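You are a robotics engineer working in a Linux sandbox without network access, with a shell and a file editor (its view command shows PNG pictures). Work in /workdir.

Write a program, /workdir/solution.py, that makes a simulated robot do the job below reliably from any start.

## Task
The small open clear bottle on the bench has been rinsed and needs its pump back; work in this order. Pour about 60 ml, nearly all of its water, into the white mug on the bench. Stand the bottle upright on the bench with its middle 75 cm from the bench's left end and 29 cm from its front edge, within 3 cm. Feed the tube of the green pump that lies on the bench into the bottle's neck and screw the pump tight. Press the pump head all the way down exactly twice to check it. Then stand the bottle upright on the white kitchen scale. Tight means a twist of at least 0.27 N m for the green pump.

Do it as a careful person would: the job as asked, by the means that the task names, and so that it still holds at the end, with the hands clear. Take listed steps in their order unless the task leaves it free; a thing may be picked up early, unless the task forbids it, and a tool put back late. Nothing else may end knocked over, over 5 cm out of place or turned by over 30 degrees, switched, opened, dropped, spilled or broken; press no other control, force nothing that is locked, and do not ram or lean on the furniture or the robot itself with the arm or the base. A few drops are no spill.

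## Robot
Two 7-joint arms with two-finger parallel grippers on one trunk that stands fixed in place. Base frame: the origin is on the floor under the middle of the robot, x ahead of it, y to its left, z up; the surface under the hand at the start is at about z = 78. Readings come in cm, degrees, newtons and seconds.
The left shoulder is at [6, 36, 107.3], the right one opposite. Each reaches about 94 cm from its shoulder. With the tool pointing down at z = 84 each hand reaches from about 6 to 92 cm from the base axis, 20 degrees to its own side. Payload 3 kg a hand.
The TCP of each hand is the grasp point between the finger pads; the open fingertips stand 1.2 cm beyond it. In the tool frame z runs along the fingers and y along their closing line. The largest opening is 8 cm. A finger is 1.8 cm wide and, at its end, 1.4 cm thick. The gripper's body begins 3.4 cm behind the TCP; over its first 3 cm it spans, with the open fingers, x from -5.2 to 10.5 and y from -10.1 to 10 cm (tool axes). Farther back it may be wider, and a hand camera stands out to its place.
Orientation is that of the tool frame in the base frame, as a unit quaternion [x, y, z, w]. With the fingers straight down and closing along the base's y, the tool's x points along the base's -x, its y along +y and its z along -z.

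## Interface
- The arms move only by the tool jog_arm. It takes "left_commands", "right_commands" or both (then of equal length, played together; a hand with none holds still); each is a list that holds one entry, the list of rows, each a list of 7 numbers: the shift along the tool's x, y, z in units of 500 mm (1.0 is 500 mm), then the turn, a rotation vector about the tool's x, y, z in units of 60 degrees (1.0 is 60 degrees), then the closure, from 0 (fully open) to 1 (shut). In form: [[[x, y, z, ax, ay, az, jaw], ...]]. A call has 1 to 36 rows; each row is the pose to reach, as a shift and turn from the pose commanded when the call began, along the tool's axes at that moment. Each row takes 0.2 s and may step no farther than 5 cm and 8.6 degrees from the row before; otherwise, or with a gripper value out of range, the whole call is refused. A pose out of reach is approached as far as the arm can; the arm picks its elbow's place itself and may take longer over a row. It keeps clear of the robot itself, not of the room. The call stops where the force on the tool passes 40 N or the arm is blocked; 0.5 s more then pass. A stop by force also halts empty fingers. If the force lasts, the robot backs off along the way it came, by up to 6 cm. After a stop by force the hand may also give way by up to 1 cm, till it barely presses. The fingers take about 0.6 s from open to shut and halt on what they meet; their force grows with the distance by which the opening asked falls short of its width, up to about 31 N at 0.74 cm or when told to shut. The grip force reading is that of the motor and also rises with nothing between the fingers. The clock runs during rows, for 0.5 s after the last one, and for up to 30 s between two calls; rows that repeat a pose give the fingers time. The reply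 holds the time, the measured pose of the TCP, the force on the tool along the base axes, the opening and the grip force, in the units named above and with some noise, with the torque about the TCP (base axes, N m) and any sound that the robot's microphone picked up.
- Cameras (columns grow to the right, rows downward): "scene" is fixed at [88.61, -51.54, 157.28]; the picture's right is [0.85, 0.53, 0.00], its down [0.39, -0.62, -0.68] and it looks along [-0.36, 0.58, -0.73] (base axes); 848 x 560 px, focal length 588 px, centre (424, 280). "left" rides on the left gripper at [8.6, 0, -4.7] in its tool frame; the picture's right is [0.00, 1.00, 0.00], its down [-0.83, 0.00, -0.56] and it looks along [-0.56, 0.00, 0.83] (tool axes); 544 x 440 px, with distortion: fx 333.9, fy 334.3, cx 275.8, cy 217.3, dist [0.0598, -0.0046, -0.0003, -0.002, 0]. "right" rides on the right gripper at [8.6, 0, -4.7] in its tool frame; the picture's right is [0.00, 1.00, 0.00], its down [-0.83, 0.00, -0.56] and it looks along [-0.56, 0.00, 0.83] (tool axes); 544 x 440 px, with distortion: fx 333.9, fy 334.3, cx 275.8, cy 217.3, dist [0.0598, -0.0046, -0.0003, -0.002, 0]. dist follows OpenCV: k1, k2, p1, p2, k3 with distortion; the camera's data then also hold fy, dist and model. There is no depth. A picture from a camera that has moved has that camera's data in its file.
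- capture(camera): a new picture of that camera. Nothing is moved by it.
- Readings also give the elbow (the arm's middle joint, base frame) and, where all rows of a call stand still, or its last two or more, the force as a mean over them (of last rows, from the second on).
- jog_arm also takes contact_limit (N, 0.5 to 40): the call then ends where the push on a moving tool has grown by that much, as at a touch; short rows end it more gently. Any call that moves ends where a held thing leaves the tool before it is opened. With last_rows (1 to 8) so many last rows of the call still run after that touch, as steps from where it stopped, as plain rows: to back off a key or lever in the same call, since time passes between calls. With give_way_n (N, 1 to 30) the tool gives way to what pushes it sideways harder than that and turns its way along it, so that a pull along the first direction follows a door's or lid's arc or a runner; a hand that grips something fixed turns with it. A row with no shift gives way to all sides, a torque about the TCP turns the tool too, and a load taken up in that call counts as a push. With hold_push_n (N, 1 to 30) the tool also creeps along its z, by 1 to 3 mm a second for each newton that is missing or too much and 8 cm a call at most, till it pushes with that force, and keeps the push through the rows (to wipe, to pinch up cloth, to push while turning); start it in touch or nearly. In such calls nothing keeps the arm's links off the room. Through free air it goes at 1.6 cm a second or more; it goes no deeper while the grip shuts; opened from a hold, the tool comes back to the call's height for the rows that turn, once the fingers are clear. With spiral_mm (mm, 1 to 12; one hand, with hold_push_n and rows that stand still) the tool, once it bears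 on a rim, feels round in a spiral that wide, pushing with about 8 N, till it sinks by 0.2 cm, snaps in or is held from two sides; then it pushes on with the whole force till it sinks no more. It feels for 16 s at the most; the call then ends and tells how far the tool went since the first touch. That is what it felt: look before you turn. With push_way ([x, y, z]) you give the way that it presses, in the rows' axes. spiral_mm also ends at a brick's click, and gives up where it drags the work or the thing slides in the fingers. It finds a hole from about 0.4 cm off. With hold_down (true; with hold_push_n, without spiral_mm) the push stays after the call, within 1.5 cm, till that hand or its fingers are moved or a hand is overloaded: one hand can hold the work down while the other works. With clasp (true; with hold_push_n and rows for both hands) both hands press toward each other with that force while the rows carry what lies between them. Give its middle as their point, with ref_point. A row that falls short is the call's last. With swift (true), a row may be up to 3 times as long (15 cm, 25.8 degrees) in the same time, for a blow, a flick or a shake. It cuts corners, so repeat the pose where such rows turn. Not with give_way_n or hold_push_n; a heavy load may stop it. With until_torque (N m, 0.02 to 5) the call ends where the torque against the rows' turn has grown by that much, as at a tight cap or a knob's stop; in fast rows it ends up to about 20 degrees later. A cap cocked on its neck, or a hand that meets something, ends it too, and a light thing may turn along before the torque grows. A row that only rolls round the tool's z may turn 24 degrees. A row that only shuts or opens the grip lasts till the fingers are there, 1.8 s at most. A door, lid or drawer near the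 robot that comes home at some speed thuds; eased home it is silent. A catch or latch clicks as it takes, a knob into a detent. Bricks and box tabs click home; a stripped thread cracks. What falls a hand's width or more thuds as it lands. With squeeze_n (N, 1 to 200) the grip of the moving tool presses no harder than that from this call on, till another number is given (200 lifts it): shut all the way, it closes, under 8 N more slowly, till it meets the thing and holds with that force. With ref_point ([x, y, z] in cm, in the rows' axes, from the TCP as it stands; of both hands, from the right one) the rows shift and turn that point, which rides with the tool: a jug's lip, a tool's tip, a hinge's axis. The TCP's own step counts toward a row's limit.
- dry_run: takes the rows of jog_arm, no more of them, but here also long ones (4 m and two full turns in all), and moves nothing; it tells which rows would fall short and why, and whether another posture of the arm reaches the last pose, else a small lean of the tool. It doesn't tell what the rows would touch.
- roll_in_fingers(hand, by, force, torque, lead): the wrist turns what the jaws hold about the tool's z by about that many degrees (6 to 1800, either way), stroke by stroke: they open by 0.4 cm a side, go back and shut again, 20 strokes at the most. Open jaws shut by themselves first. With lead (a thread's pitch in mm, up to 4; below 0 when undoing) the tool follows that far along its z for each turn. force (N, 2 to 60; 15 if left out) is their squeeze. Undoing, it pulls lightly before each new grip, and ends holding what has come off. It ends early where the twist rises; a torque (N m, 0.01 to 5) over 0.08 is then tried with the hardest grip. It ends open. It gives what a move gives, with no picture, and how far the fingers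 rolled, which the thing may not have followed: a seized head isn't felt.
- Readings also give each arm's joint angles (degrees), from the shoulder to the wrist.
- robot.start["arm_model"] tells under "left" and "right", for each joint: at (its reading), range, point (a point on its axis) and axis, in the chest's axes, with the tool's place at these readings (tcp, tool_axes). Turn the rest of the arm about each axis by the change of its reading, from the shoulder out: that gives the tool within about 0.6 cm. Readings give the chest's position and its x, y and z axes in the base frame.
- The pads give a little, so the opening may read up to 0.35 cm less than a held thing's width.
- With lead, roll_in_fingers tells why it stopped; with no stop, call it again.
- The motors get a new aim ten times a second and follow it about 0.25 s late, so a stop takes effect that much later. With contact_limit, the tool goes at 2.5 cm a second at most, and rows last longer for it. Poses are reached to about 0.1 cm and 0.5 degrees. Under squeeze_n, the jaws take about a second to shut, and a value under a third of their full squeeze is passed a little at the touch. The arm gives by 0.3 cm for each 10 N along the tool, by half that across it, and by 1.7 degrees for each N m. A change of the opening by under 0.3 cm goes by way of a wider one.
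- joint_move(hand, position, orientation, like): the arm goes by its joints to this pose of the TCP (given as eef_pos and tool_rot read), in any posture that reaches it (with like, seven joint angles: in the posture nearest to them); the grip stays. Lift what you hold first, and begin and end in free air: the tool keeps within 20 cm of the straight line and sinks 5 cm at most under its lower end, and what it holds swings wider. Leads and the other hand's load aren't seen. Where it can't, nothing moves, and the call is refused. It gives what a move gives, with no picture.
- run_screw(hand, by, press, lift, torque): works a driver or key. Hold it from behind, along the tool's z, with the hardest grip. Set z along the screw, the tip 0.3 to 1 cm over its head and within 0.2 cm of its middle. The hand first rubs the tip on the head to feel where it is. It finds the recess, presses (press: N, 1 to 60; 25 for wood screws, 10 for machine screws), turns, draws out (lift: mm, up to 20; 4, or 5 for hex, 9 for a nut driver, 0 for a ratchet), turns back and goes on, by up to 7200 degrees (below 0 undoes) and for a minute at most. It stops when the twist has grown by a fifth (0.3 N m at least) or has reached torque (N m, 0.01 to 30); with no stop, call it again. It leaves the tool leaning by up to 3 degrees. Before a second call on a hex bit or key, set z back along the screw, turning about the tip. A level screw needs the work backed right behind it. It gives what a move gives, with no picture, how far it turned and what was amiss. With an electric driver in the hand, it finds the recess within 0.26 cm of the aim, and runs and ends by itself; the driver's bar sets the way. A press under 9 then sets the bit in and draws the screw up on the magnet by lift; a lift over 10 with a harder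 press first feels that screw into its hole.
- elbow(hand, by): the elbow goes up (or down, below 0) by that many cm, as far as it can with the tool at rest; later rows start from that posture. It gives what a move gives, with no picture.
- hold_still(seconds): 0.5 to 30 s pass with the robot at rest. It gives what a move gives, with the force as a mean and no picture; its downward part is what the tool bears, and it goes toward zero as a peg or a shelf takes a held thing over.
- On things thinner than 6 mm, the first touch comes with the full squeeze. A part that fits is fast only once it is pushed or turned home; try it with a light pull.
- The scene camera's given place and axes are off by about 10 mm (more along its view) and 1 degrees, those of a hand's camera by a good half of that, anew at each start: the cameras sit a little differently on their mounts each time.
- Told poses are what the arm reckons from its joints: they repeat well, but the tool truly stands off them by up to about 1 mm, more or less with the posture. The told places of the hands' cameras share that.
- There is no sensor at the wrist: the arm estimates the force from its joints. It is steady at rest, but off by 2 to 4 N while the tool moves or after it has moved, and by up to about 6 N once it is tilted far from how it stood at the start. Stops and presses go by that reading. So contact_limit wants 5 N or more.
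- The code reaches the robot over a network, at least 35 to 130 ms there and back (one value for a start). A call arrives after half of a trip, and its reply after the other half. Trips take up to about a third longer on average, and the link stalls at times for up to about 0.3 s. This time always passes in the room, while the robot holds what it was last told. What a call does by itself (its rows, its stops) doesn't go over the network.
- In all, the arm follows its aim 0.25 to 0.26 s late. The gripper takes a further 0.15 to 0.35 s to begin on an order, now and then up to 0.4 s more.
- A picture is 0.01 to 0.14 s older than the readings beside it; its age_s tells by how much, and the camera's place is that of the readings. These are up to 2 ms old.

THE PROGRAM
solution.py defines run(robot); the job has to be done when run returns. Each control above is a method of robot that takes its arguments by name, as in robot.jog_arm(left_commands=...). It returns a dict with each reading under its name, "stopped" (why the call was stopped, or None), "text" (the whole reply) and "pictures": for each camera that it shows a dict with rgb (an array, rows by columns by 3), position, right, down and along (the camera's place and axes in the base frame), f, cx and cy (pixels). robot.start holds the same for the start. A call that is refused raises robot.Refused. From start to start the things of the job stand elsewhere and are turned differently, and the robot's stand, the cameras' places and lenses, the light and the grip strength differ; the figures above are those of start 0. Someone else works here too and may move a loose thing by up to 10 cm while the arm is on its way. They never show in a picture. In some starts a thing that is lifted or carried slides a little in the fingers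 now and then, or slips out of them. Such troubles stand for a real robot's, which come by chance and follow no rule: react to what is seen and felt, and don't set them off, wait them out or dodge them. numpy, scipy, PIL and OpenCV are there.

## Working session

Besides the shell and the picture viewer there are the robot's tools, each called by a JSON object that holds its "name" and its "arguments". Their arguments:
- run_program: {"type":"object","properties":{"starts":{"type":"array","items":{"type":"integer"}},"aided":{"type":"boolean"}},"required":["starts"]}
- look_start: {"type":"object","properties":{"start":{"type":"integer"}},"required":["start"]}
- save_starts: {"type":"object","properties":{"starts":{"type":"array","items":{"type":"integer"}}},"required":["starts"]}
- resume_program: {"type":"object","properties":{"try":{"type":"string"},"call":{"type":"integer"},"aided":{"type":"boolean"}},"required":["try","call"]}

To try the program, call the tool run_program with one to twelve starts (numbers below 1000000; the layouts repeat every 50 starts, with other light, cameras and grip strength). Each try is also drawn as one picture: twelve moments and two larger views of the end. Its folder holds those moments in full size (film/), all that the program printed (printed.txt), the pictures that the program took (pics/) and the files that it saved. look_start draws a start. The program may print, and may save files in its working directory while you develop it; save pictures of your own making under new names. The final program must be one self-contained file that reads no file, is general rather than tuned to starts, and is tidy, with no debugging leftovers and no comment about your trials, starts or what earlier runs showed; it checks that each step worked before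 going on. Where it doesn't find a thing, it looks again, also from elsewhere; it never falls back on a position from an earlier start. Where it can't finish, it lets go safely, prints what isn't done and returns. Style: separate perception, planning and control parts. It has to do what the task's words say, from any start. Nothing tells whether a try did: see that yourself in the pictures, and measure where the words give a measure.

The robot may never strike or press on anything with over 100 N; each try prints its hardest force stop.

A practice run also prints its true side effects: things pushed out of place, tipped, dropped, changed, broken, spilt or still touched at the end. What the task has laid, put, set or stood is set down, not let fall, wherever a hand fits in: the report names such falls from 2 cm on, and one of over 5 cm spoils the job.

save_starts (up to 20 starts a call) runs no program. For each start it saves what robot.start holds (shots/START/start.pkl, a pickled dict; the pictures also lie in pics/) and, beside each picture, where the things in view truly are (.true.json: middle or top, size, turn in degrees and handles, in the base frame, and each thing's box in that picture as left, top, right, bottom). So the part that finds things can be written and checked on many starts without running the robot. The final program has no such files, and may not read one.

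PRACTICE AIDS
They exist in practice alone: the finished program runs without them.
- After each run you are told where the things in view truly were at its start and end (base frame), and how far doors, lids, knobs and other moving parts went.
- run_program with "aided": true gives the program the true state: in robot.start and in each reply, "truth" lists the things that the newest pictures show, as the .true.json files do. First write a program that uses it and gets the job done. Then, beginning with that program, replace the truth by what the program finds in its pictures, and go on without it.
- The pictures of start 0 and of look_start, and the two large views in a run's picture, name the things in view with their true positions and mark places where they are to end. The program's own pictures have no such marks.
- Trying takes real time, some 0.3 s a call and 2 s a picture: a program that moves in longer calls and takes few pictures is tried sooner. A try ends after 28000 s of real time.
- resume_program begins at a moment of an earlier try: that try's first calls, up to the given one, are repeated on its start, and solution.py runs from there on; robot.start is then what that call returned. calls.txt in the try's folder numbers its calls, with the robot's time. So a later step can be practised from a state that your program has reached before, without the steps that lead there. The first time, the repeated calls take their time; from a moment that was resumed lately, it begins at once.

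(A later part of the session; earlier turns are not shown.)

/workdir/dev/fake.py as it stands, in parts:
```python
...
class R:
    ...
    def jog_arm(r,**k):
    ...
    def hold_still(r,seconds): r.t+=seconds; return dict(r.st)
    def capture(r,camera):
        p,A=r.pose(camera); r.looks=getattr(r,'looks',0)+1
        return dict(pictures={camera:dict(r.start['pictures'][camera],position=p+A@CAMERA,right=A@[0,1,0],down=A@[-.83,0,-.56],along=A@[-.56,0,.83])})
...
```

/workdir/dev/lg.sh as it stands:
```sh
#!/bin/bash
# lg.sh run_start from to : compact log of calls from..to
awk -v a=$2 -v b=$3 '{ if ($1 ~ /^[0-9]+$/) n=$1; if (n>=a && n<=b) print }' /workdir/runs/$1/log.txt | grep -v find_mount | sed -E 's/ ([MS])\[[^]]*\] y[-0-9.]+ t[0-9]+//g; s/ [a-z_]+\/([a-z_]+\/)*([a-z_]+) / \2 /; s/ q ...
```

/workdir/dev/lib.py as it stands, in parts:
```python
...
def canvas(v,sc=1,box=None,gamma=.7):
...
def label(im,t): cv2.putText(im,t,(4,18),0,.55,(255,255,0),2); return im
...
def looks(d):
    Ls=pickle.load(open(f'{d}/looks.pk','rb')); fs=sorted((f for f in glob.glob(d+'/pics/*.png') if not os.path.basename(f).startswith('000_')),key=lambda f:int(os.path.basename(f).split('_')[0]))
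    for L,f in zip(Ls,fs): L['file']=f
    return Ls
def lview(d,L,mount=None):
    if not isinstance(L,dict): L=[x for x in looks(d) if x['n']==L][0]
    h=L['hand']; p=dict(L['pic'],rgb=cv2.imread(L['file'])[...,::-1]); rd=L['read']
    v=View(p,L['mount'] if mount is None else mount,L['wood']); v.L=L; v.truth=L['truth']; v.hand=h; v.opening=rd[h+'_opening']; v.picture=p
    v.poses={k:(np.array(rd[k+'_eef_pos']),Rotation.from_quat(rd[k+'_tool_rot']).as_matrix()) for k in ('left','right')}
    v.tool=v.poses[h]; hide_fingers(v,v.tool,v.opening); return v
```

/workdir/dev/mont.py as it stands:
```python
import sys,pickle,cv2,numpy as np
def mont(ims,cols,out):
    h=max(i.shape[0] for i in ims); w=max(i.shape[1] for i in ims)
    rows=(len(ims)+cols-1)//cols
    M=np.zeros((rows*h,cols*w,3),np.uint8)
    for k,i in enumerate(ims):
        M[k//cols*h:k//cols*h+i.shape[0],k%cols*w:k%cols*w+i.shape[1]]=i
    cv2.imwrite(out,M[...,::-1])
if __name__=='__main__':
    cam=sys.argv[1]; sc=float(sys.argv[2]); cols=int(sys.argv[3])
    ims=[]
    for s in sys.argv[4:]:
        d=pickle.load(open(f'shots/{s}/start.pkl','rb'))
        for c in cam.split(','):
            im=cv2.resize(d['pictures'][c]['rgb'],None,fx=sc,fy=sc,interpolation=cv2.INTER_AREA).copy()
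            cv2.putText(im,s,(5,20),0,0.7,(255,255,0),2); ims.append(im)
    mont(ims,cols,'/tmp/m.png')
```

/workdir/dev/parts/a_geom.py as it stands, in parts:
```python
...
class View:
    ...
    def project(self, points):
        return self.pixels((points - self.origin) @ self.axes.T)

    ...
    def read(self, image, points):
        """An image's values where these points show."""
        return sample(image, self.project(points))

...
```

View /tmp/v.png

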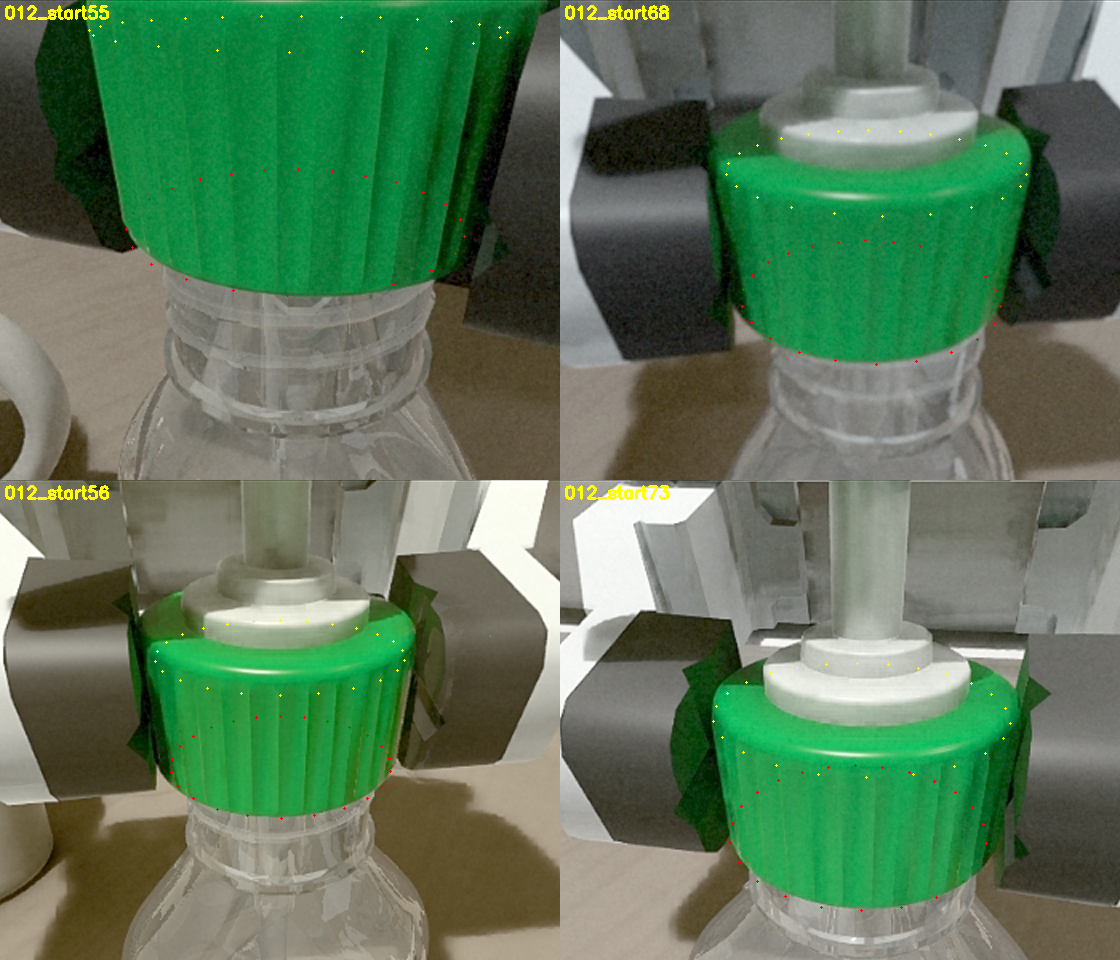

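```bash
cd /workdir && cat > dev/e8.py <<'EOF'
import numpy as np
from scipy.spatial.transform import Rotation as Ro
np.set_printoptions(precision=2,suppress=True)
def run(robot):
    st=dict(robot.start)
    def pose(): return np.array(st['right_eef_pos']),Ro.from_quat(st['right_tool_rot']).as_matrix()
    def show(tag,r,text=False):
        st.update(r); p,A=pose()
        print(tag,'t%.1f'%st['t'],p,'yaw %.1f'%np.degrees(np.arctan2(A[1,2],A[0,2])),'FR',st['right_contact_force'],'FL',st['left_contact_force'],'L',st['left_eef_pos'],r['stopped'])
        if text: print('   |',' | '.join(l for l in r['text'].split('\n') if not l.startswith(('left_','right_','chest','t:','truth')))[:700])
    def truth():
        r=robot.capture(camera='left'); t=r['truth']; t=t['things'] if isinstance(t,dict) else t
        print('   ',[(x['name'],x['centre'],x.get('tilt')) for x in t if x['name'] in('clear bottle','green pump')])
    p,A=pose(); show('start',robot.hold_still(seconds=.5))
    r=robot.jog_arm(right_commands=[[[0,0,0,0,0,0,1]]],hold_push_n=6,spiral_mm=4,push_way=(A.T@[0,0,-1]).tolist()); show('spiral',r,True); truth()
    show('rest',robot.hold_still(seconds=1))
    p,A=pose(); aim=[p,A]
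    def go(poses,jaw,tag,text=False):
        rows=[[*(aim[1].T@(q-aim[0])/50),*(Ro.from_matrix(aim[1].T@R).as_rotvec(degrees=True)/60),jaw] for q,R in poses]
        r=robot.jog_arm(right_commands=[np.round(rows,5).tolist()]); aim[:]=poses[-1]; show(tag+' aim '+str(aim[0]),r,text)
    Rz=lambda a:Ro.from_euler('z',a,degrees=True).as_matrix()
    go([(p,A)],.42,'open',True); go([(p+[0,0,.01],A)],.42,'still')
    for k in range(2):
        go([(p,A)],1,'shut')
        go([(p+np.array([-.5,0,0])*a/50,Rz(-a)@A) for a in np.linspace(5,50,10)],1,'stroke')
        go([tuple(aim)],.42,'open',True); show('rest',robot.hold_still(seconds=1))
        if k: go([tuple(aim)],.42,'same')
        go([(p,Rz(-a)@A) for a in np.linspace(45,0,10)],.42,'back')
    truth()
EOF
cp dev/e8.py solution.py
```

```text
(no output)
```

{"name": "resume_program", "arguments": {"try": "012_start55", "call": 97, "aided": true}}

```text
start 55: the program ran to its end; ended at 169 s after 18 calls; force stops 0; side effects: bottle is still touched; picture: runs/013_start55/film.png
truly, at the start (base frame, cm): clear bottle middle [60.8, 11.3, 84.4], turned 2.0 degrees; mug middle [82.7, 3.3, 82.7], turned -134.0 degrees; bench top [93.0, -5.0, 78.0], turned -90.0 degrees; green pump head middle [61.0, -14.5, 79.2], slid to -0.0 (shut 0.0, open 1.1); kitchen scale pan top [84.8, 23.0, 79.8], turned -90.0 degrees; green pump middle [69.5, -15.0, 79.4], turned -90.0 degrees
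truly, at the end (base frame, cm): clear bottle middle [70.8, -1.0, 84.4], turned -4.0 degrees; mug middle [82.7, 3.3, 82.7], turned -134.0 degrees; bench top [93.0, -5.0, 78.0], turned -90.0 degrees; green pump head middle [71.1, -1.5, 94.0], slid to -0.0 (shut 0.0, open 1.1); kitchen scale pan top [84.8, 23.0, 79.8], turned -90.0 degrees; green pump middle [70.8, -1.0, 85.5], turned 15.0 degrees; kitchen scale tare button middle [74.4, 17.5, 79.9], slid to -0.0 (shut 0.0, open 0.2); kitchen scale middle [83.0, 23.0, 78.9], turned -90.0 degrees; tumbler middle [112.5, -2.0, 82.6], turned -90.0 degrees; shampoo refill bottle middle [112.0, 14.0, 86.8], turned -100.0 degrees
truly, parts that move: green pump head slides from 0 (shut) to 11 (open) mm: -0 at the start, -0 to -0 on the way, -0 at the end; kitchen scale tare button slides from 0 (shut) to 2 (open) mm: -0 at the start, -0 to -0 on the way, -0 at the end
e is now the measured one
   | right joints allow a turn about the tool's z of: [60.0, -270.0] | the right tool went since the first touch: [0.2, -0.19, -0.69] | stopped in row 1 (right hand): it sank and bears again, or is held from two sides; the commanded pose is now the measured one
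    [('clear bottle', [70.8, -1.0, 84.4], 0), ('green pump', [70.8, -1.0, 85.6], 0)]
rest t146.0 [70.89 -1.27 90.78] yaw 114.5 FR [0.7, -1.6, -0.6] FL [-2.2, -1.0, 2.0] L [70.52, -0.9, 84.19] None
open aim [70.89 -1.27 90.78] t147.1 [70.89 -1.27 90.78] yaw 114.5 FR [0.6, -1.5, -1.1] FL [-2.3, -1.3, 2.2] L [70.52, -0.9, 84.19] None
   | right joints allow a turn about the tool's z of: [60.0, -270.0]
still aim [70.89 -1.27 90.79] t147.9 [70.89 -1.27 90.78] yaw 114.6 FR [0.5, -1.6, -1.1] FL [-2.4, -1.2, 2.3] L [70.52, -0.9, 84.19] None
shut aim [70.89 -1.27 90.78] t149.5 [70.89 -1.27 90.78] yaw 114.6 FR [0.6, -1.6, -1.1] FL [-2.3, -1.2, 1.8] L [70.52, -0.9, 84.19] None
stroke aim [70.39 -1.27 90.78] t152.1 [70.43 -1.35 90.72] yaw 64.2 FR [6.1, -0.4, -1.1] FL [-6.4, -1.5, 3.6] L [70.3, -0.98, 84.19] None
open aim [70.39 -1.27 90.78] t153.7 [70.47 -1.38 90.72] yaw 64.0 FR [0.9, -0.8, -1.4] FL [-1.9, -1.5, 1.2] L [70.53, -0.91, 84.18] None
   | right joints allow a turn about the tool's z of: [90.0, -240.0]
rest t155.2 [70.48 -1.38 90.71] yaw 63.9 FR [0.8, -0.7, -1.4] FL [-1.6, -2.1, 1.6] L [70.52, -0.92, 84.18] None
back aim [70.89 -1.27 90.78] t157.8 [70.9  -1.34 90.68] yaw 114.4 FR [0.9, -1.5, -0.8] FL [-2.3, -2.1, 1.5] L [70.51, -0.92, 84.18] None
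shut aim [70.89 -1.27 90.78] t159.4 [70.91 -1.32 90.73] yaw 114.4 FR [0.4, -1.5, -1.3] FL [-1.5, -2.1, 0.9] L [70.51, -0.92, 84.18] None
stroke aim [70.39 -1.27 90.78] t162.0 [70.47 -1.35 90.68] yaw 64.2 FR [4.9, -1.5, -1.7] FL [-6.6, -0.9, 2.5] L [70.36, -0.94, 84.19] None
open aim [70.39 -1.27 90.78] t163.5 [70.49 -1.37 90.69] yaw 64.0 FR [0.3, -0.9, -1.9] FL [-2.9, -2.3, 0.7] L [70.5, -0.91, 84.19] None
   | right joints allow a turn about the tool's z of: [90.0, -240.0]
rest t165.1 [70.5  -1.37 90.68] yaw 64.0 FR [0.3, -0.9, -2.0] FL [-3.2, -2.8, 0.7] L [70.5, -0.91, 84.19] None
same aim [70.39 -1.27 90.78] t165.8 [70.5  -1.37 90.68] yaw 64.0 FR [0.2, -0.9, -2.1] FL [-3.1, -2.7, 0.7] L [70.5, -0.91, 84.19] None
back aim [70.89 -1.27 90.78] t168.5 [70.88 -1.27 90.73] yaw 114.5 FR [0.5, -0.7, -0.3] FL [-1.9, -1.4, 1.2] L [70.49, -0.9, 84.19] None
    [('clear bottle', [70.7, -1.0, 84.4], 0), ('green pump', [70.7, -1.0, 85.5], 0)]
```

```bash
cd /workdir && cat > /tmp/b.py <<'EOF'
exec(open('/workdir/dev/lib.py').read())
ims=[]
for d,ns in (('012_start60',(49,53,63,66)),('012_start56',None),('012_start73',None)):
    Ls=looks('runs/'+d)
    if ns is None:
        ns=[L['n'] for L in Ls if L['truth']['clear bottle'].get('tilt',0)>60 and 'clear bottle' in L['shown']][:1]
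    for n in ns:
        v=lview('runs/'+d,n); T=v.truth['clear bottle']; print(d,n,T)
        u=v.project(np.array(T['centre'])); u0=int(np.clip(u[0]-110,0,544-220)); v0=int(np.clip(u[1]-100,0,440-200))
        im,draw=canvas(v,1.8,(u0,v0,u0+220,v0+200),gamma=.8)
        ims.append(label(im,f'{d} {n}'))
cv2.imwrite('/tmp/v.png',np.vstack([np.hstack(ims[:3]),np.hstack(ims[3:6])])[...,::-1])
EOF
python /tmp/b.py
```

```text
012_start60 49 {'name': 'clear bottle', 'centre': [69.6, 10.4, 79.9], 'size': [4.9, 3.8, 12.8], 'yaw': 13.0, 'tilt': 90, 'foot_top_z': [77.9, 81.8]}
012_start60 53 {'name': 'clear bottle', 'centre': [69.6, 10.4, 79.9], 'size': [4.9, 3.8, 12.8], 'yaw': 13.0, 'tilt': 90, 'foot_top_z': [77.9, 81.8]}
012_start60 63 {'name': 'clear bottle', 'centre': [69.6, 10.4, 79.9], 'size': [4.9, 3.8, 12.8], 'yaw': 13.0, 'tilt': 90, 'foot_top_z': [77.9, 81.8]}
012_start60 66 {'name': 'clear bottle', 'centre': [69.6, 10.4, 79.9], 'size': [4.9, 3.8, 12.8], 'yaw': 13.0, 'tilt': 90, 'foot_top_z': [77.9, 81.8]}
012_start56 236 {'name': 'clear bottle', 'centre': [64.2, -9.7, 79.9], 'size': [4.9, 3.8, 12.8], 'yaw': -163.0, 'tilt': 90, 'foot_top_z': [77.9, 81.8]}
012_start73 163 {'name': 'clear bottle', 'centre': [72.7, 7.9, 80.3], 'size': [4.9, 3.8, 12.8], 'yaw': -139.0, 'tilt': 86, 'foot_top_z': [77.8, 82.9]}
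```

View /tmp/v.png

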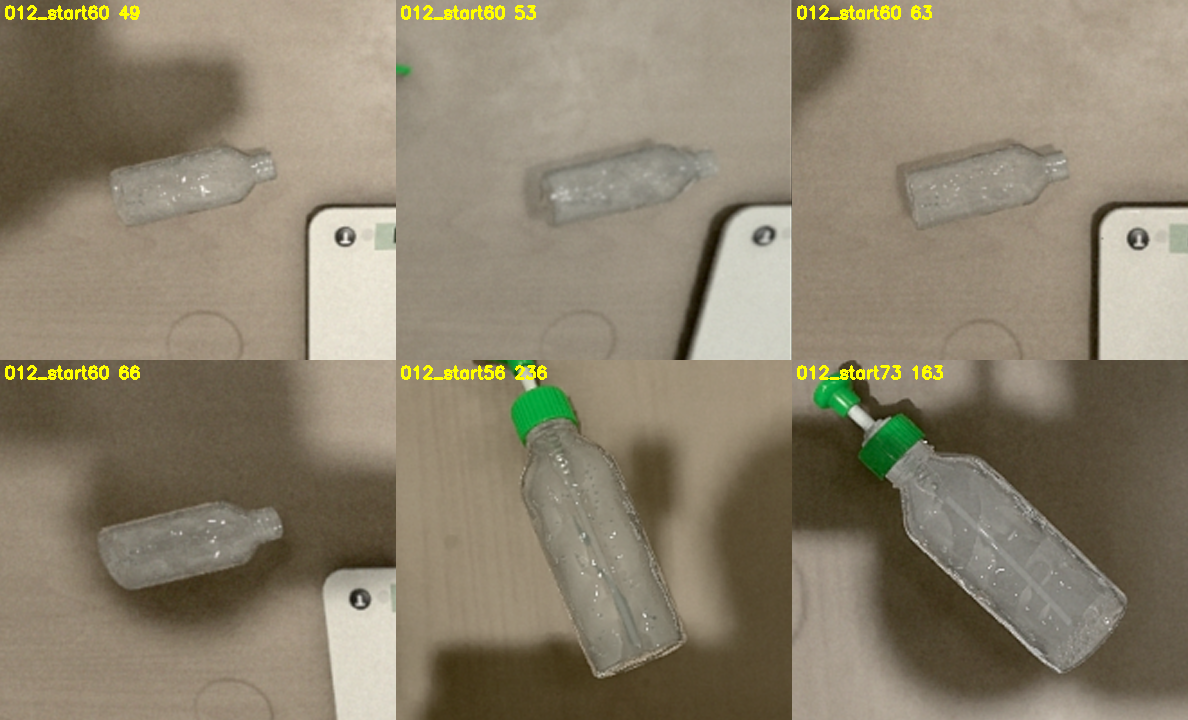

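```bash
cd /workdir && for s in 50 51 55 56 68 73; do echo == $s; grep -E "find_bench_corner" runs/012_start$s/log.txt | head -2; W=170 dev/lg.sh 012_start$s 20 60 | sed -E 's/ [PH]\[.*//; s/STOP row ([0-9]+).*/STOP \1/' | grep -A1 -E "LOOK (release|follow)" | grep -v "^--" | tail -6; done
```

```text
== 50
      find_bench_corner [31.74 69.85 78.  ] 0.00 (0.1s)
43 LOOK follow_mouth right B[60.3 -4.7 86.5] y-101.0 t4
 find_mouth [60.84 -5.13 92.7 2. ] 0.36
46 LOOK follow_mouth right B[60.2 -4.7 84.5] y-101.0 t4
 find_mouth [60.72 -4.97 90.73 1.5 ] 0.38
50 LOOK release_bottle right B[59.7 -4.6 84.4] y-101.0 t0
 find_bottle [ 59.96 -4.64 -90. ] 0.92
== 51
      find_bench_corner [32.21 79.81 78.  ] -0.50 (0.1s)
41 LOOK follow_mouth left B[60.2 4.4 86.6] y-17.0 t1
 find_mouth [60.41 4.43 92.94 0. ] 0.52
44 LOOK follow_mouth left B[60.3 4.5 84.4] y-17.0 t1
 find_mouth [60.54 4.58 90.72 0. ] 0.54
48 LOOK release_bottle left B[60.3 4.5 84.4] y-18.0 t0
 find_bottle [ 60.16 4.58 -15. ] 0.89
== 55
      find_bench_corner [42.39 74.37 78.  ] -0.50 (0.1s)
41 LOOK follow_mouth left B[70.7 -1. 86.5] y-3.0 t1
 find_mouth [70.84 -0.95 92.84 0. ] 0.47
44 LOOK follow_mouth left B[70.7 -0.9 84.4] y-3.0 t0
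 find_mouth [70.77 -0.95 90.75 0.5 ] 0.51
48 LOOK release_bottle left B[70.7 -1. 84.4] y-3.0 t0
 find_bottle [70.64 -1.14 -5. ] 0.70
== 56
      find_bench_corner [31.65 74.6  78.  ] 0.00 (0.1s)
43 LOOK follow_mouth right B[60.4 -0.5 86.6] y-131.0 t1
 find_mouth [60.37 -0.4 92.99 1.5 ] 0.36
46 LOOK follow_mouth right B[60.6 -0.4 84.4] y-131.0 t1
 find_mouth [60.57 -0.3 90.8 -0.5 ] 0.38
50 LOOK release_bottle right B[60.7 -0.4 84.4] y-131.0 t0
 find_bottle [60.63 -0.56 45. ] 0.76
== 68
      find_bench_corner [31.95 74.98 78.  ] 0.00 (0.1s)
42 LOOK follow_mouth right B[60.7 0. 86.7] y-95.0 t0
 find_mouth [60.71 0.02 93.04 1.5 ] 0.38
45 LOOK follow_mouth right B[60.9 0. 84.4] y-95.0 t0
 find_mouth [60.86 0.01 90.71 1.5 ] 0.42
49 LOOK release_bottle right B[60.9 0. 84.4] y-95.0 t0
 find_bottle [60.8 -0.02 80. ] 0.83
== 73
      find_bench_corner [41.78 80.3  78.  ] 0.50 (0.1s)
41 LOOK follow_mouth left B[71.4 5.4 86.5] y-164.0 t0
 find_mouth [71.41 5.52 92.84 0.5 ] 0.42
44 LOOK follow_mouth left B[71.4 5.4 84.4] y-164.0 t0
 find_mouth [71.44 5.49 90.73 0.5 ] 0.40
48 LOOK release_bottle left B[71.3 5.5 84.4] y-164.0 t0
 find_bottle [71.36 5.52 20. ] 0.86
```

```bash
cd /workdir && wc -l dev/parts/*.py dev/*.py dev/doc.txt && cat dev/doc.txt dev/parts/a_geom.py dev/parts/b_mount.py
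```

```text
   213 dev/parts/a_geom.py
    38 dev/parts/b_mount.py
   355 dev/parts/c_things.py
   238 dev/parts/d_plan.py
   588 dev/parts/e_control.py
    12 dev/across.py
    60 dev/base.py
    11 dev/build.py
    27 dev/cam.py
    18 dev/e1.py
    37 dev/e2.py
    30 dev/e3.py
    27 dev/e4.py
    21 dev/e5.py
    32 dev/e6.py
    32 dev/e7.py
    29 dev/e8.py
    46 dev/fake.py
    51 dev/kin.py
    55 dev/lib.py
    17 dev/mont.py
    30 dev/pourk.py
    16 dev/pourk2.py
    23 dev/pourk3.py
    29 dev/pourk4.py
    10 dev/show.py
    15 dev/summ.py
    82 dev/wrap.py
     4 dev/doc.txt
  2146 total
"""Empties the clear bottle into the mug, screws its pump back on, tests the pump and stands the bottle on the scale.

Lengths are in cm and angles in degrees, in the base frame. A pose is (place of the TCP, matrix of the tool's axes).
"""
import itertools
from collections import namedtuple

import cv2
import numpy as np
from scipy.ndimage import binary_fill_holes
from scipy.optimize import minimize
from scipy.spatial.transform import Rotation

X, Y, Z = np.eye(3)
BENCH_Z = 78.0


def unit(v):
    v = np.asarray(v, float)
    return v / np.linalg.norm(v, axis=-1, keepdims=True)


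def turn(axis, degrees):
    return Rotation.from_rotvec(np.radians(degrees) * unit(axis)).as_matrix()


def heading(degrees):
    """Level unit vector(s) at these angles from the base's x."""
    a = np.radians(degrees)
    return np.stack([np.cos(a), np.sin(a), np.zeros_like(a)], -1)


def bearing(v):
    return float(np.degrees(np.arctan2(v[1], v[0])))


def wrap(degrees):
    return (degrees + 180) % 360 - 180


def at_height(place, z):
    return np.array([place[0], place[1], z], float)


def apart(a, b):
    """Distance of two places, seen from above."""
    return float(np.hypot(a[0] - b[0], a[1] - b[1]))


def hand_frame(yaw, pitch):
    """Tool axes with the fingers toward yaw, pitched down, and the camera on top."""
    z = np.cos(np.radians(pitch)) * heading(yaw) - np.sin(np.radians(pitch)) * Z
    x = np.sin(np.radians(pitch)) * heading(yaw) + np.cos(np.radians(pitch)) * Z
    return np.column_stack([x, np.cross(z, x), z])


def sample(image, uv):
    """Bilinear samples of an image at pixel places; zero outside of it."""
    flat = np.nan_to_num(uv.reshape(-1, 2), nan=-9.0).clip(-9, 9999).astype(np.float32)
    count = len(flat)
    flat = np.pad(flat, ((0, -count % 1024), (0, 0))).reshape(-1, 1024, 2)
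    values = cv2.remap(image, flat, None, cv2.INTER_LINEAR)
    return values.reshape((-1,) + image.shape[2:])[:count].reshape(uv.shape[:-1] + image.shape[2:])


def blur(image, sigma):
    return cv2.GaussianBlur(image.astype(np.float32), (0, 0), sigma)


def search(score, centre, span, step):
    """Best (parameters, score) on a grid; score takes an array with one candidate in each row."""
    axes = [c + s * np.arange(-round(w / s), round(w / s) + 1) for c, w, s in zip(centre, span, step)]
    grid = np.array(list(itertools.product(*axes)))
    values = np.concatenate([score(grid[i:i + 2000]) for i in range(0, len(grid), 2000)])
    return grid[values.argmax()], float(values.max())


def refine(score, centre, step, rounds=4):
    """Climbs from centre in steps that halve each round."""
    best, step = np.array(centre, float), np.array(step, float)
    offsets = np.array(list(itertools.product((0, -1, 1), repeat=len(best))))
    for _ in range(rounds):
        for _ in range(6):
            values = score(best + offsets * step)
            best = best + offsets[values.argmax()] * step
            if values.argmax() == 0:
                break
        step = step / 2
    return best, float(values.max())


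class View:
    """A picture and the camera model that maps the base frame into it."""

    def __init__(self, picture, mount=(0, 0, 0, 0), wood=None):
        axes = unit([picture["right"], picture["down"], picture["along"]])
        self.origin = np.array(picture["position"], float) + np.array(mount[:3]) @ axes
        self.axes = turn(Z, mount[3]).T @ axes
        self.focal = np.array([picture["f"], picture.get("fy", picture["f"])], float)
        self.centre = np.array([picture["cx"], picture["cy"]], float)
        self.distortion = np.array(picture.get("dist", np.zeros(5)), float)
        self.rgb = np.asarray(picture["rgb"], np.float32)
        self.light = np.log(self.rgb.mean(2) + 6)
        red, green, blue = np.moveaxis(np.log(blur(self.rgb, 0.8) + 6), -1, 0)
        self.warmth = red - blue
        self.green = green - np.maximum(red, blue)
        self.wood, self.wood_light = wood or self.bench_colour()
        self.neutral = np.clip((self.wood - self.warmth) / 0.16 - 0.2, 0, 1) * (self.green < 0.2)
        self.free = np.ones(self.light.shape, np.float32)
        self._cache = {}

    def bench_colour(self):
        """Warmth (red over blue) and brightness of the bench's wood under this camera's colour cast."""
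        uv = self.project(box(np.arange(44.0, 90), np.arange(-40.0, 40), (BENCH_Z,)))
        inside = sample(np.ones_like(self.light), uv) > 0.99
        if inside.sum() < 50:
            return float(np.median(self.warmth)), float(np.median(self.light))
        light, warmth = sample(self.light, uv)[inside], sample(self.warmth, uv)[inside]
        return float(np.percentile(warmth[light > np.percentile(light, 30)], 60)), float(np.percentile(light, 60))

    def pixels(self, local):
        """Pixel places of points given in the camera's axes."""
        depth = np.maximum(local[..., 2], 1e-3)
        x, y = (local[..., 0] / depth).clip(-2, 2), (local[..., 1] / depth).clip(-2, 2)
        k1, k2, p1, p2, k3 = self.distortion
        r = x * x + y * y
        gain = 1 + r * (k1 + r * (k2 + r * k3))
        u = x * gain + 2 * p1 * x * y + p2 * (r + 2 * x * x)
        v = y * gain + 2 * p2 * x * y + p1 * (r + 2 * y * y)
        return np.stack([u, v], -1) * self.focal + self.centre

    def project(self, points):
        return self.pixels((points - self.origin) @ self.axes.T)

    def on_level(self, uv, z):
        """Where the rays through these pixels meet the level plane at height z."""
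        matrix = np.array([[self.focal[0], 0, self.centre[0]], [0, self.focal[1], self.centre[1]], [0, 0, 1]])
        flat = cv2.undistortPoints(np.asarray(uv, float).reshape(-1, 1, 2), matrix, self.distortion).reshape(-1, 2)
        rays = np.c_[flat, np.ones(len(flat))] @ self.axes
        return self.origin + rays * ((z - self.origin[2]) / rays[:, 2:])

    def hide(self, solid):
        """Marks what lies behind a convex solid (its corners, base frame) as unseen."""
        corners = np.round(self.project(solid)).astype(np.int32)
        cv2.fillConvexPoly(self.free, cv2.convexHull(corners), 0)

    def read(self, image, points):
        """An image's values where these points show."""
        return sample(image, self.project(points))

    def pixels_per_cm(self, point):
        return self.focal[0] / np.linalg.norm(point - self.origin)

    def slope(self, sigma):
        """Gradient of the log brightness, in steps per blur width."""
        if ("slope", sigma) not in self._cache:
            smooth = blur(self.light, sigma)
            self._cache["slope", sigma] = np.dstack(np.gradient(smooth)[::-1]) * np.float32(2.5 * sigma)
        return self._cache["slope", sigma]

    def lines(self, sigma):
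        """Direction (as a doubled angle) and clearness of edges of either sign, spread by sigma."""
        sigma = max(round(sigma * 2) / 2, 0.5)
        if ("lines", sigma) not in self._cache:
            gx, gy = np.moveaxis(self.slope(1.0), -1, 0)
            tensor = blur(np.dstack([gx * gx - gy * gy, 2 * gx * gy, gx * gx + gy * gy]), 0.8)
            grain = 6 * np.percentile(tensor[..., 2], 40) + 0.002
            self._cache["lines", sigma] = blur(tensor[..., :2] / (tensor[..., 2:] + grain), sigma)
        return self._cache["lines", sigma]

    def follows(self, segments, sigma):
        """How well edges run along each segment (1 is best, 0 is chance), and whether it is in sight."""
        uv = self.project(segments)
        middle, normal = across(uv[..., 0, :], uv[..., 1, :])
        nx, ny = normal[..., 0], normal[..., 1]
        field = sample(self.lines(sigma), middle)
        return field[..., 0] * (nx * nx - ny * ny) + field[..., 1] * 2 * nx * ny, sample(self.free, middle)


def across(uv_a, uv_b):
    """Middles and unit normals of short picture segments."""
    along = uv_b - uv_a
    along = along / (np.linalg.norm(along, axis=-1, keepdims=True) + 1e-9)
    return (uv_a + uv_b) / 2, np.stack([along[..., 1], -along[..., 0]], -1)


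def ring(radius, z, count=36, start=0, end=360):
    """Segments along a level circle about the z axis."""
    points = radius * heading(np.linspace(start, end, count + 1)) + z * Z
    return np.stack([points[:-1], points[1:]], 1)


def box(xs, ys, zs):
    return np.array(list(itertools.product(xs, ys, zs)), float)


def seen_mean(values, seen, least):
    """Mean of the values that are in sight; with fewer than `least` of them it fades out."""
    return (values * seen).sum(-1) / np.maximum(seen.sum(-1), least)


def places(xy, z=BENCH_Z):
    return np.c_[xy[:, :2], np.full(len(xy), z)]


def peaks(score, centre, reach, step, count, gap):
    """The best few (x, y) of a score, at least gap apart, in a square about centre."""
    offsets = np.arange(-reach, reach + step / 2, step)
    grid = np.array(centre[:2]) + np.array(list(itertools.product(offsets, offsets)))
    values = np.concatenate([score(grid[i:i + 2000]) for i in range(0, len(grid), 2000)])
    found = []
    for _ in range(count):
        if values.max() == -np.inf:
            break
        found.append(grid[values.argmax()])
        values[np.linalg.norm(grid - found[-1], axis=1) < gap] = -np.inf
    return found


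def pad_outline(opening):
    """Segments (tool axes) along the finger pads' outline as the hand camera sees it, dark side in."""
    half, side, tip, round_, back = opening / 2, 0.86, 1.2, 0.46, -0.53
    corner = [(round_ * (1 - np.sin(a)) - side, half, tip - round_ * (1 - np.cos(a)))
              for a in np.radians([0, 20, 40, 60, 80])]
    lines = [[(0.665, half + d, 1.117) for d in np.linspace(0.8, 0.1, 8)],
             corner + [(-side, half, 0.62)],
             [(-side, half, back + d) for d in np.linspace(0.6, 0.1, 4)],
             [(-side, half + d, back) for d in np.linspace(0.1, 0.7, 4)]]
    segments = np.array([pair for line in lines for pair in zip(line[:-1], line[1:])])
    return np.concatenate([segments, segments[:, ::-1] * [1, -1, 1]])


def find_mount(shots):
    """Shift (camera axes) and roll of a hand camera on its mount, from (picture, tool pose, opening) shots."""
    seen = []
    for picture, (tcp, axes), opening in shots:
        view = View(picture)
        seen.append((view, (tcp + pad_outline(opening) @ axes.T - view.origin) @ view.axes.T))

    def fit(sigma):
        def score(mounts):
            cos, sin = (f(np.radians(mounts[:, 3]))[:, None, None] for f in (np.cos, np.sin))
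            total = 0
            for view, pads in seen:
                x, y, z = np.moveaxis(pads - mounts[:, None, None, :3], -1, 0)
                uv = view.pixels(np.stack([cos * x + sin * y, cos * y - sin * x, z], -1))
                middle, normal = across(uv[:, :, 0], uv[:, :, 1])
                step = -(sample(view.slope(sigma), middle) * normal).sum(-1)
                total = total + (step / (np.abs(step) + 1)).mean(1)
            return total / len(seen)
        return score

    mount, _ = search(fit(4), [0, 0, 0, 0], [1.4, 1.4, 2.4, 0], [0.14, 0.14, 0.3, 1])
    mount, _ = refine(fit(2.5), mount, [0.08, 0.08, 0.12, 0.5], 2)
    return refine(fit(1.2), mount, [0.03, 0.03, 0.05, 0.3], 3)
```

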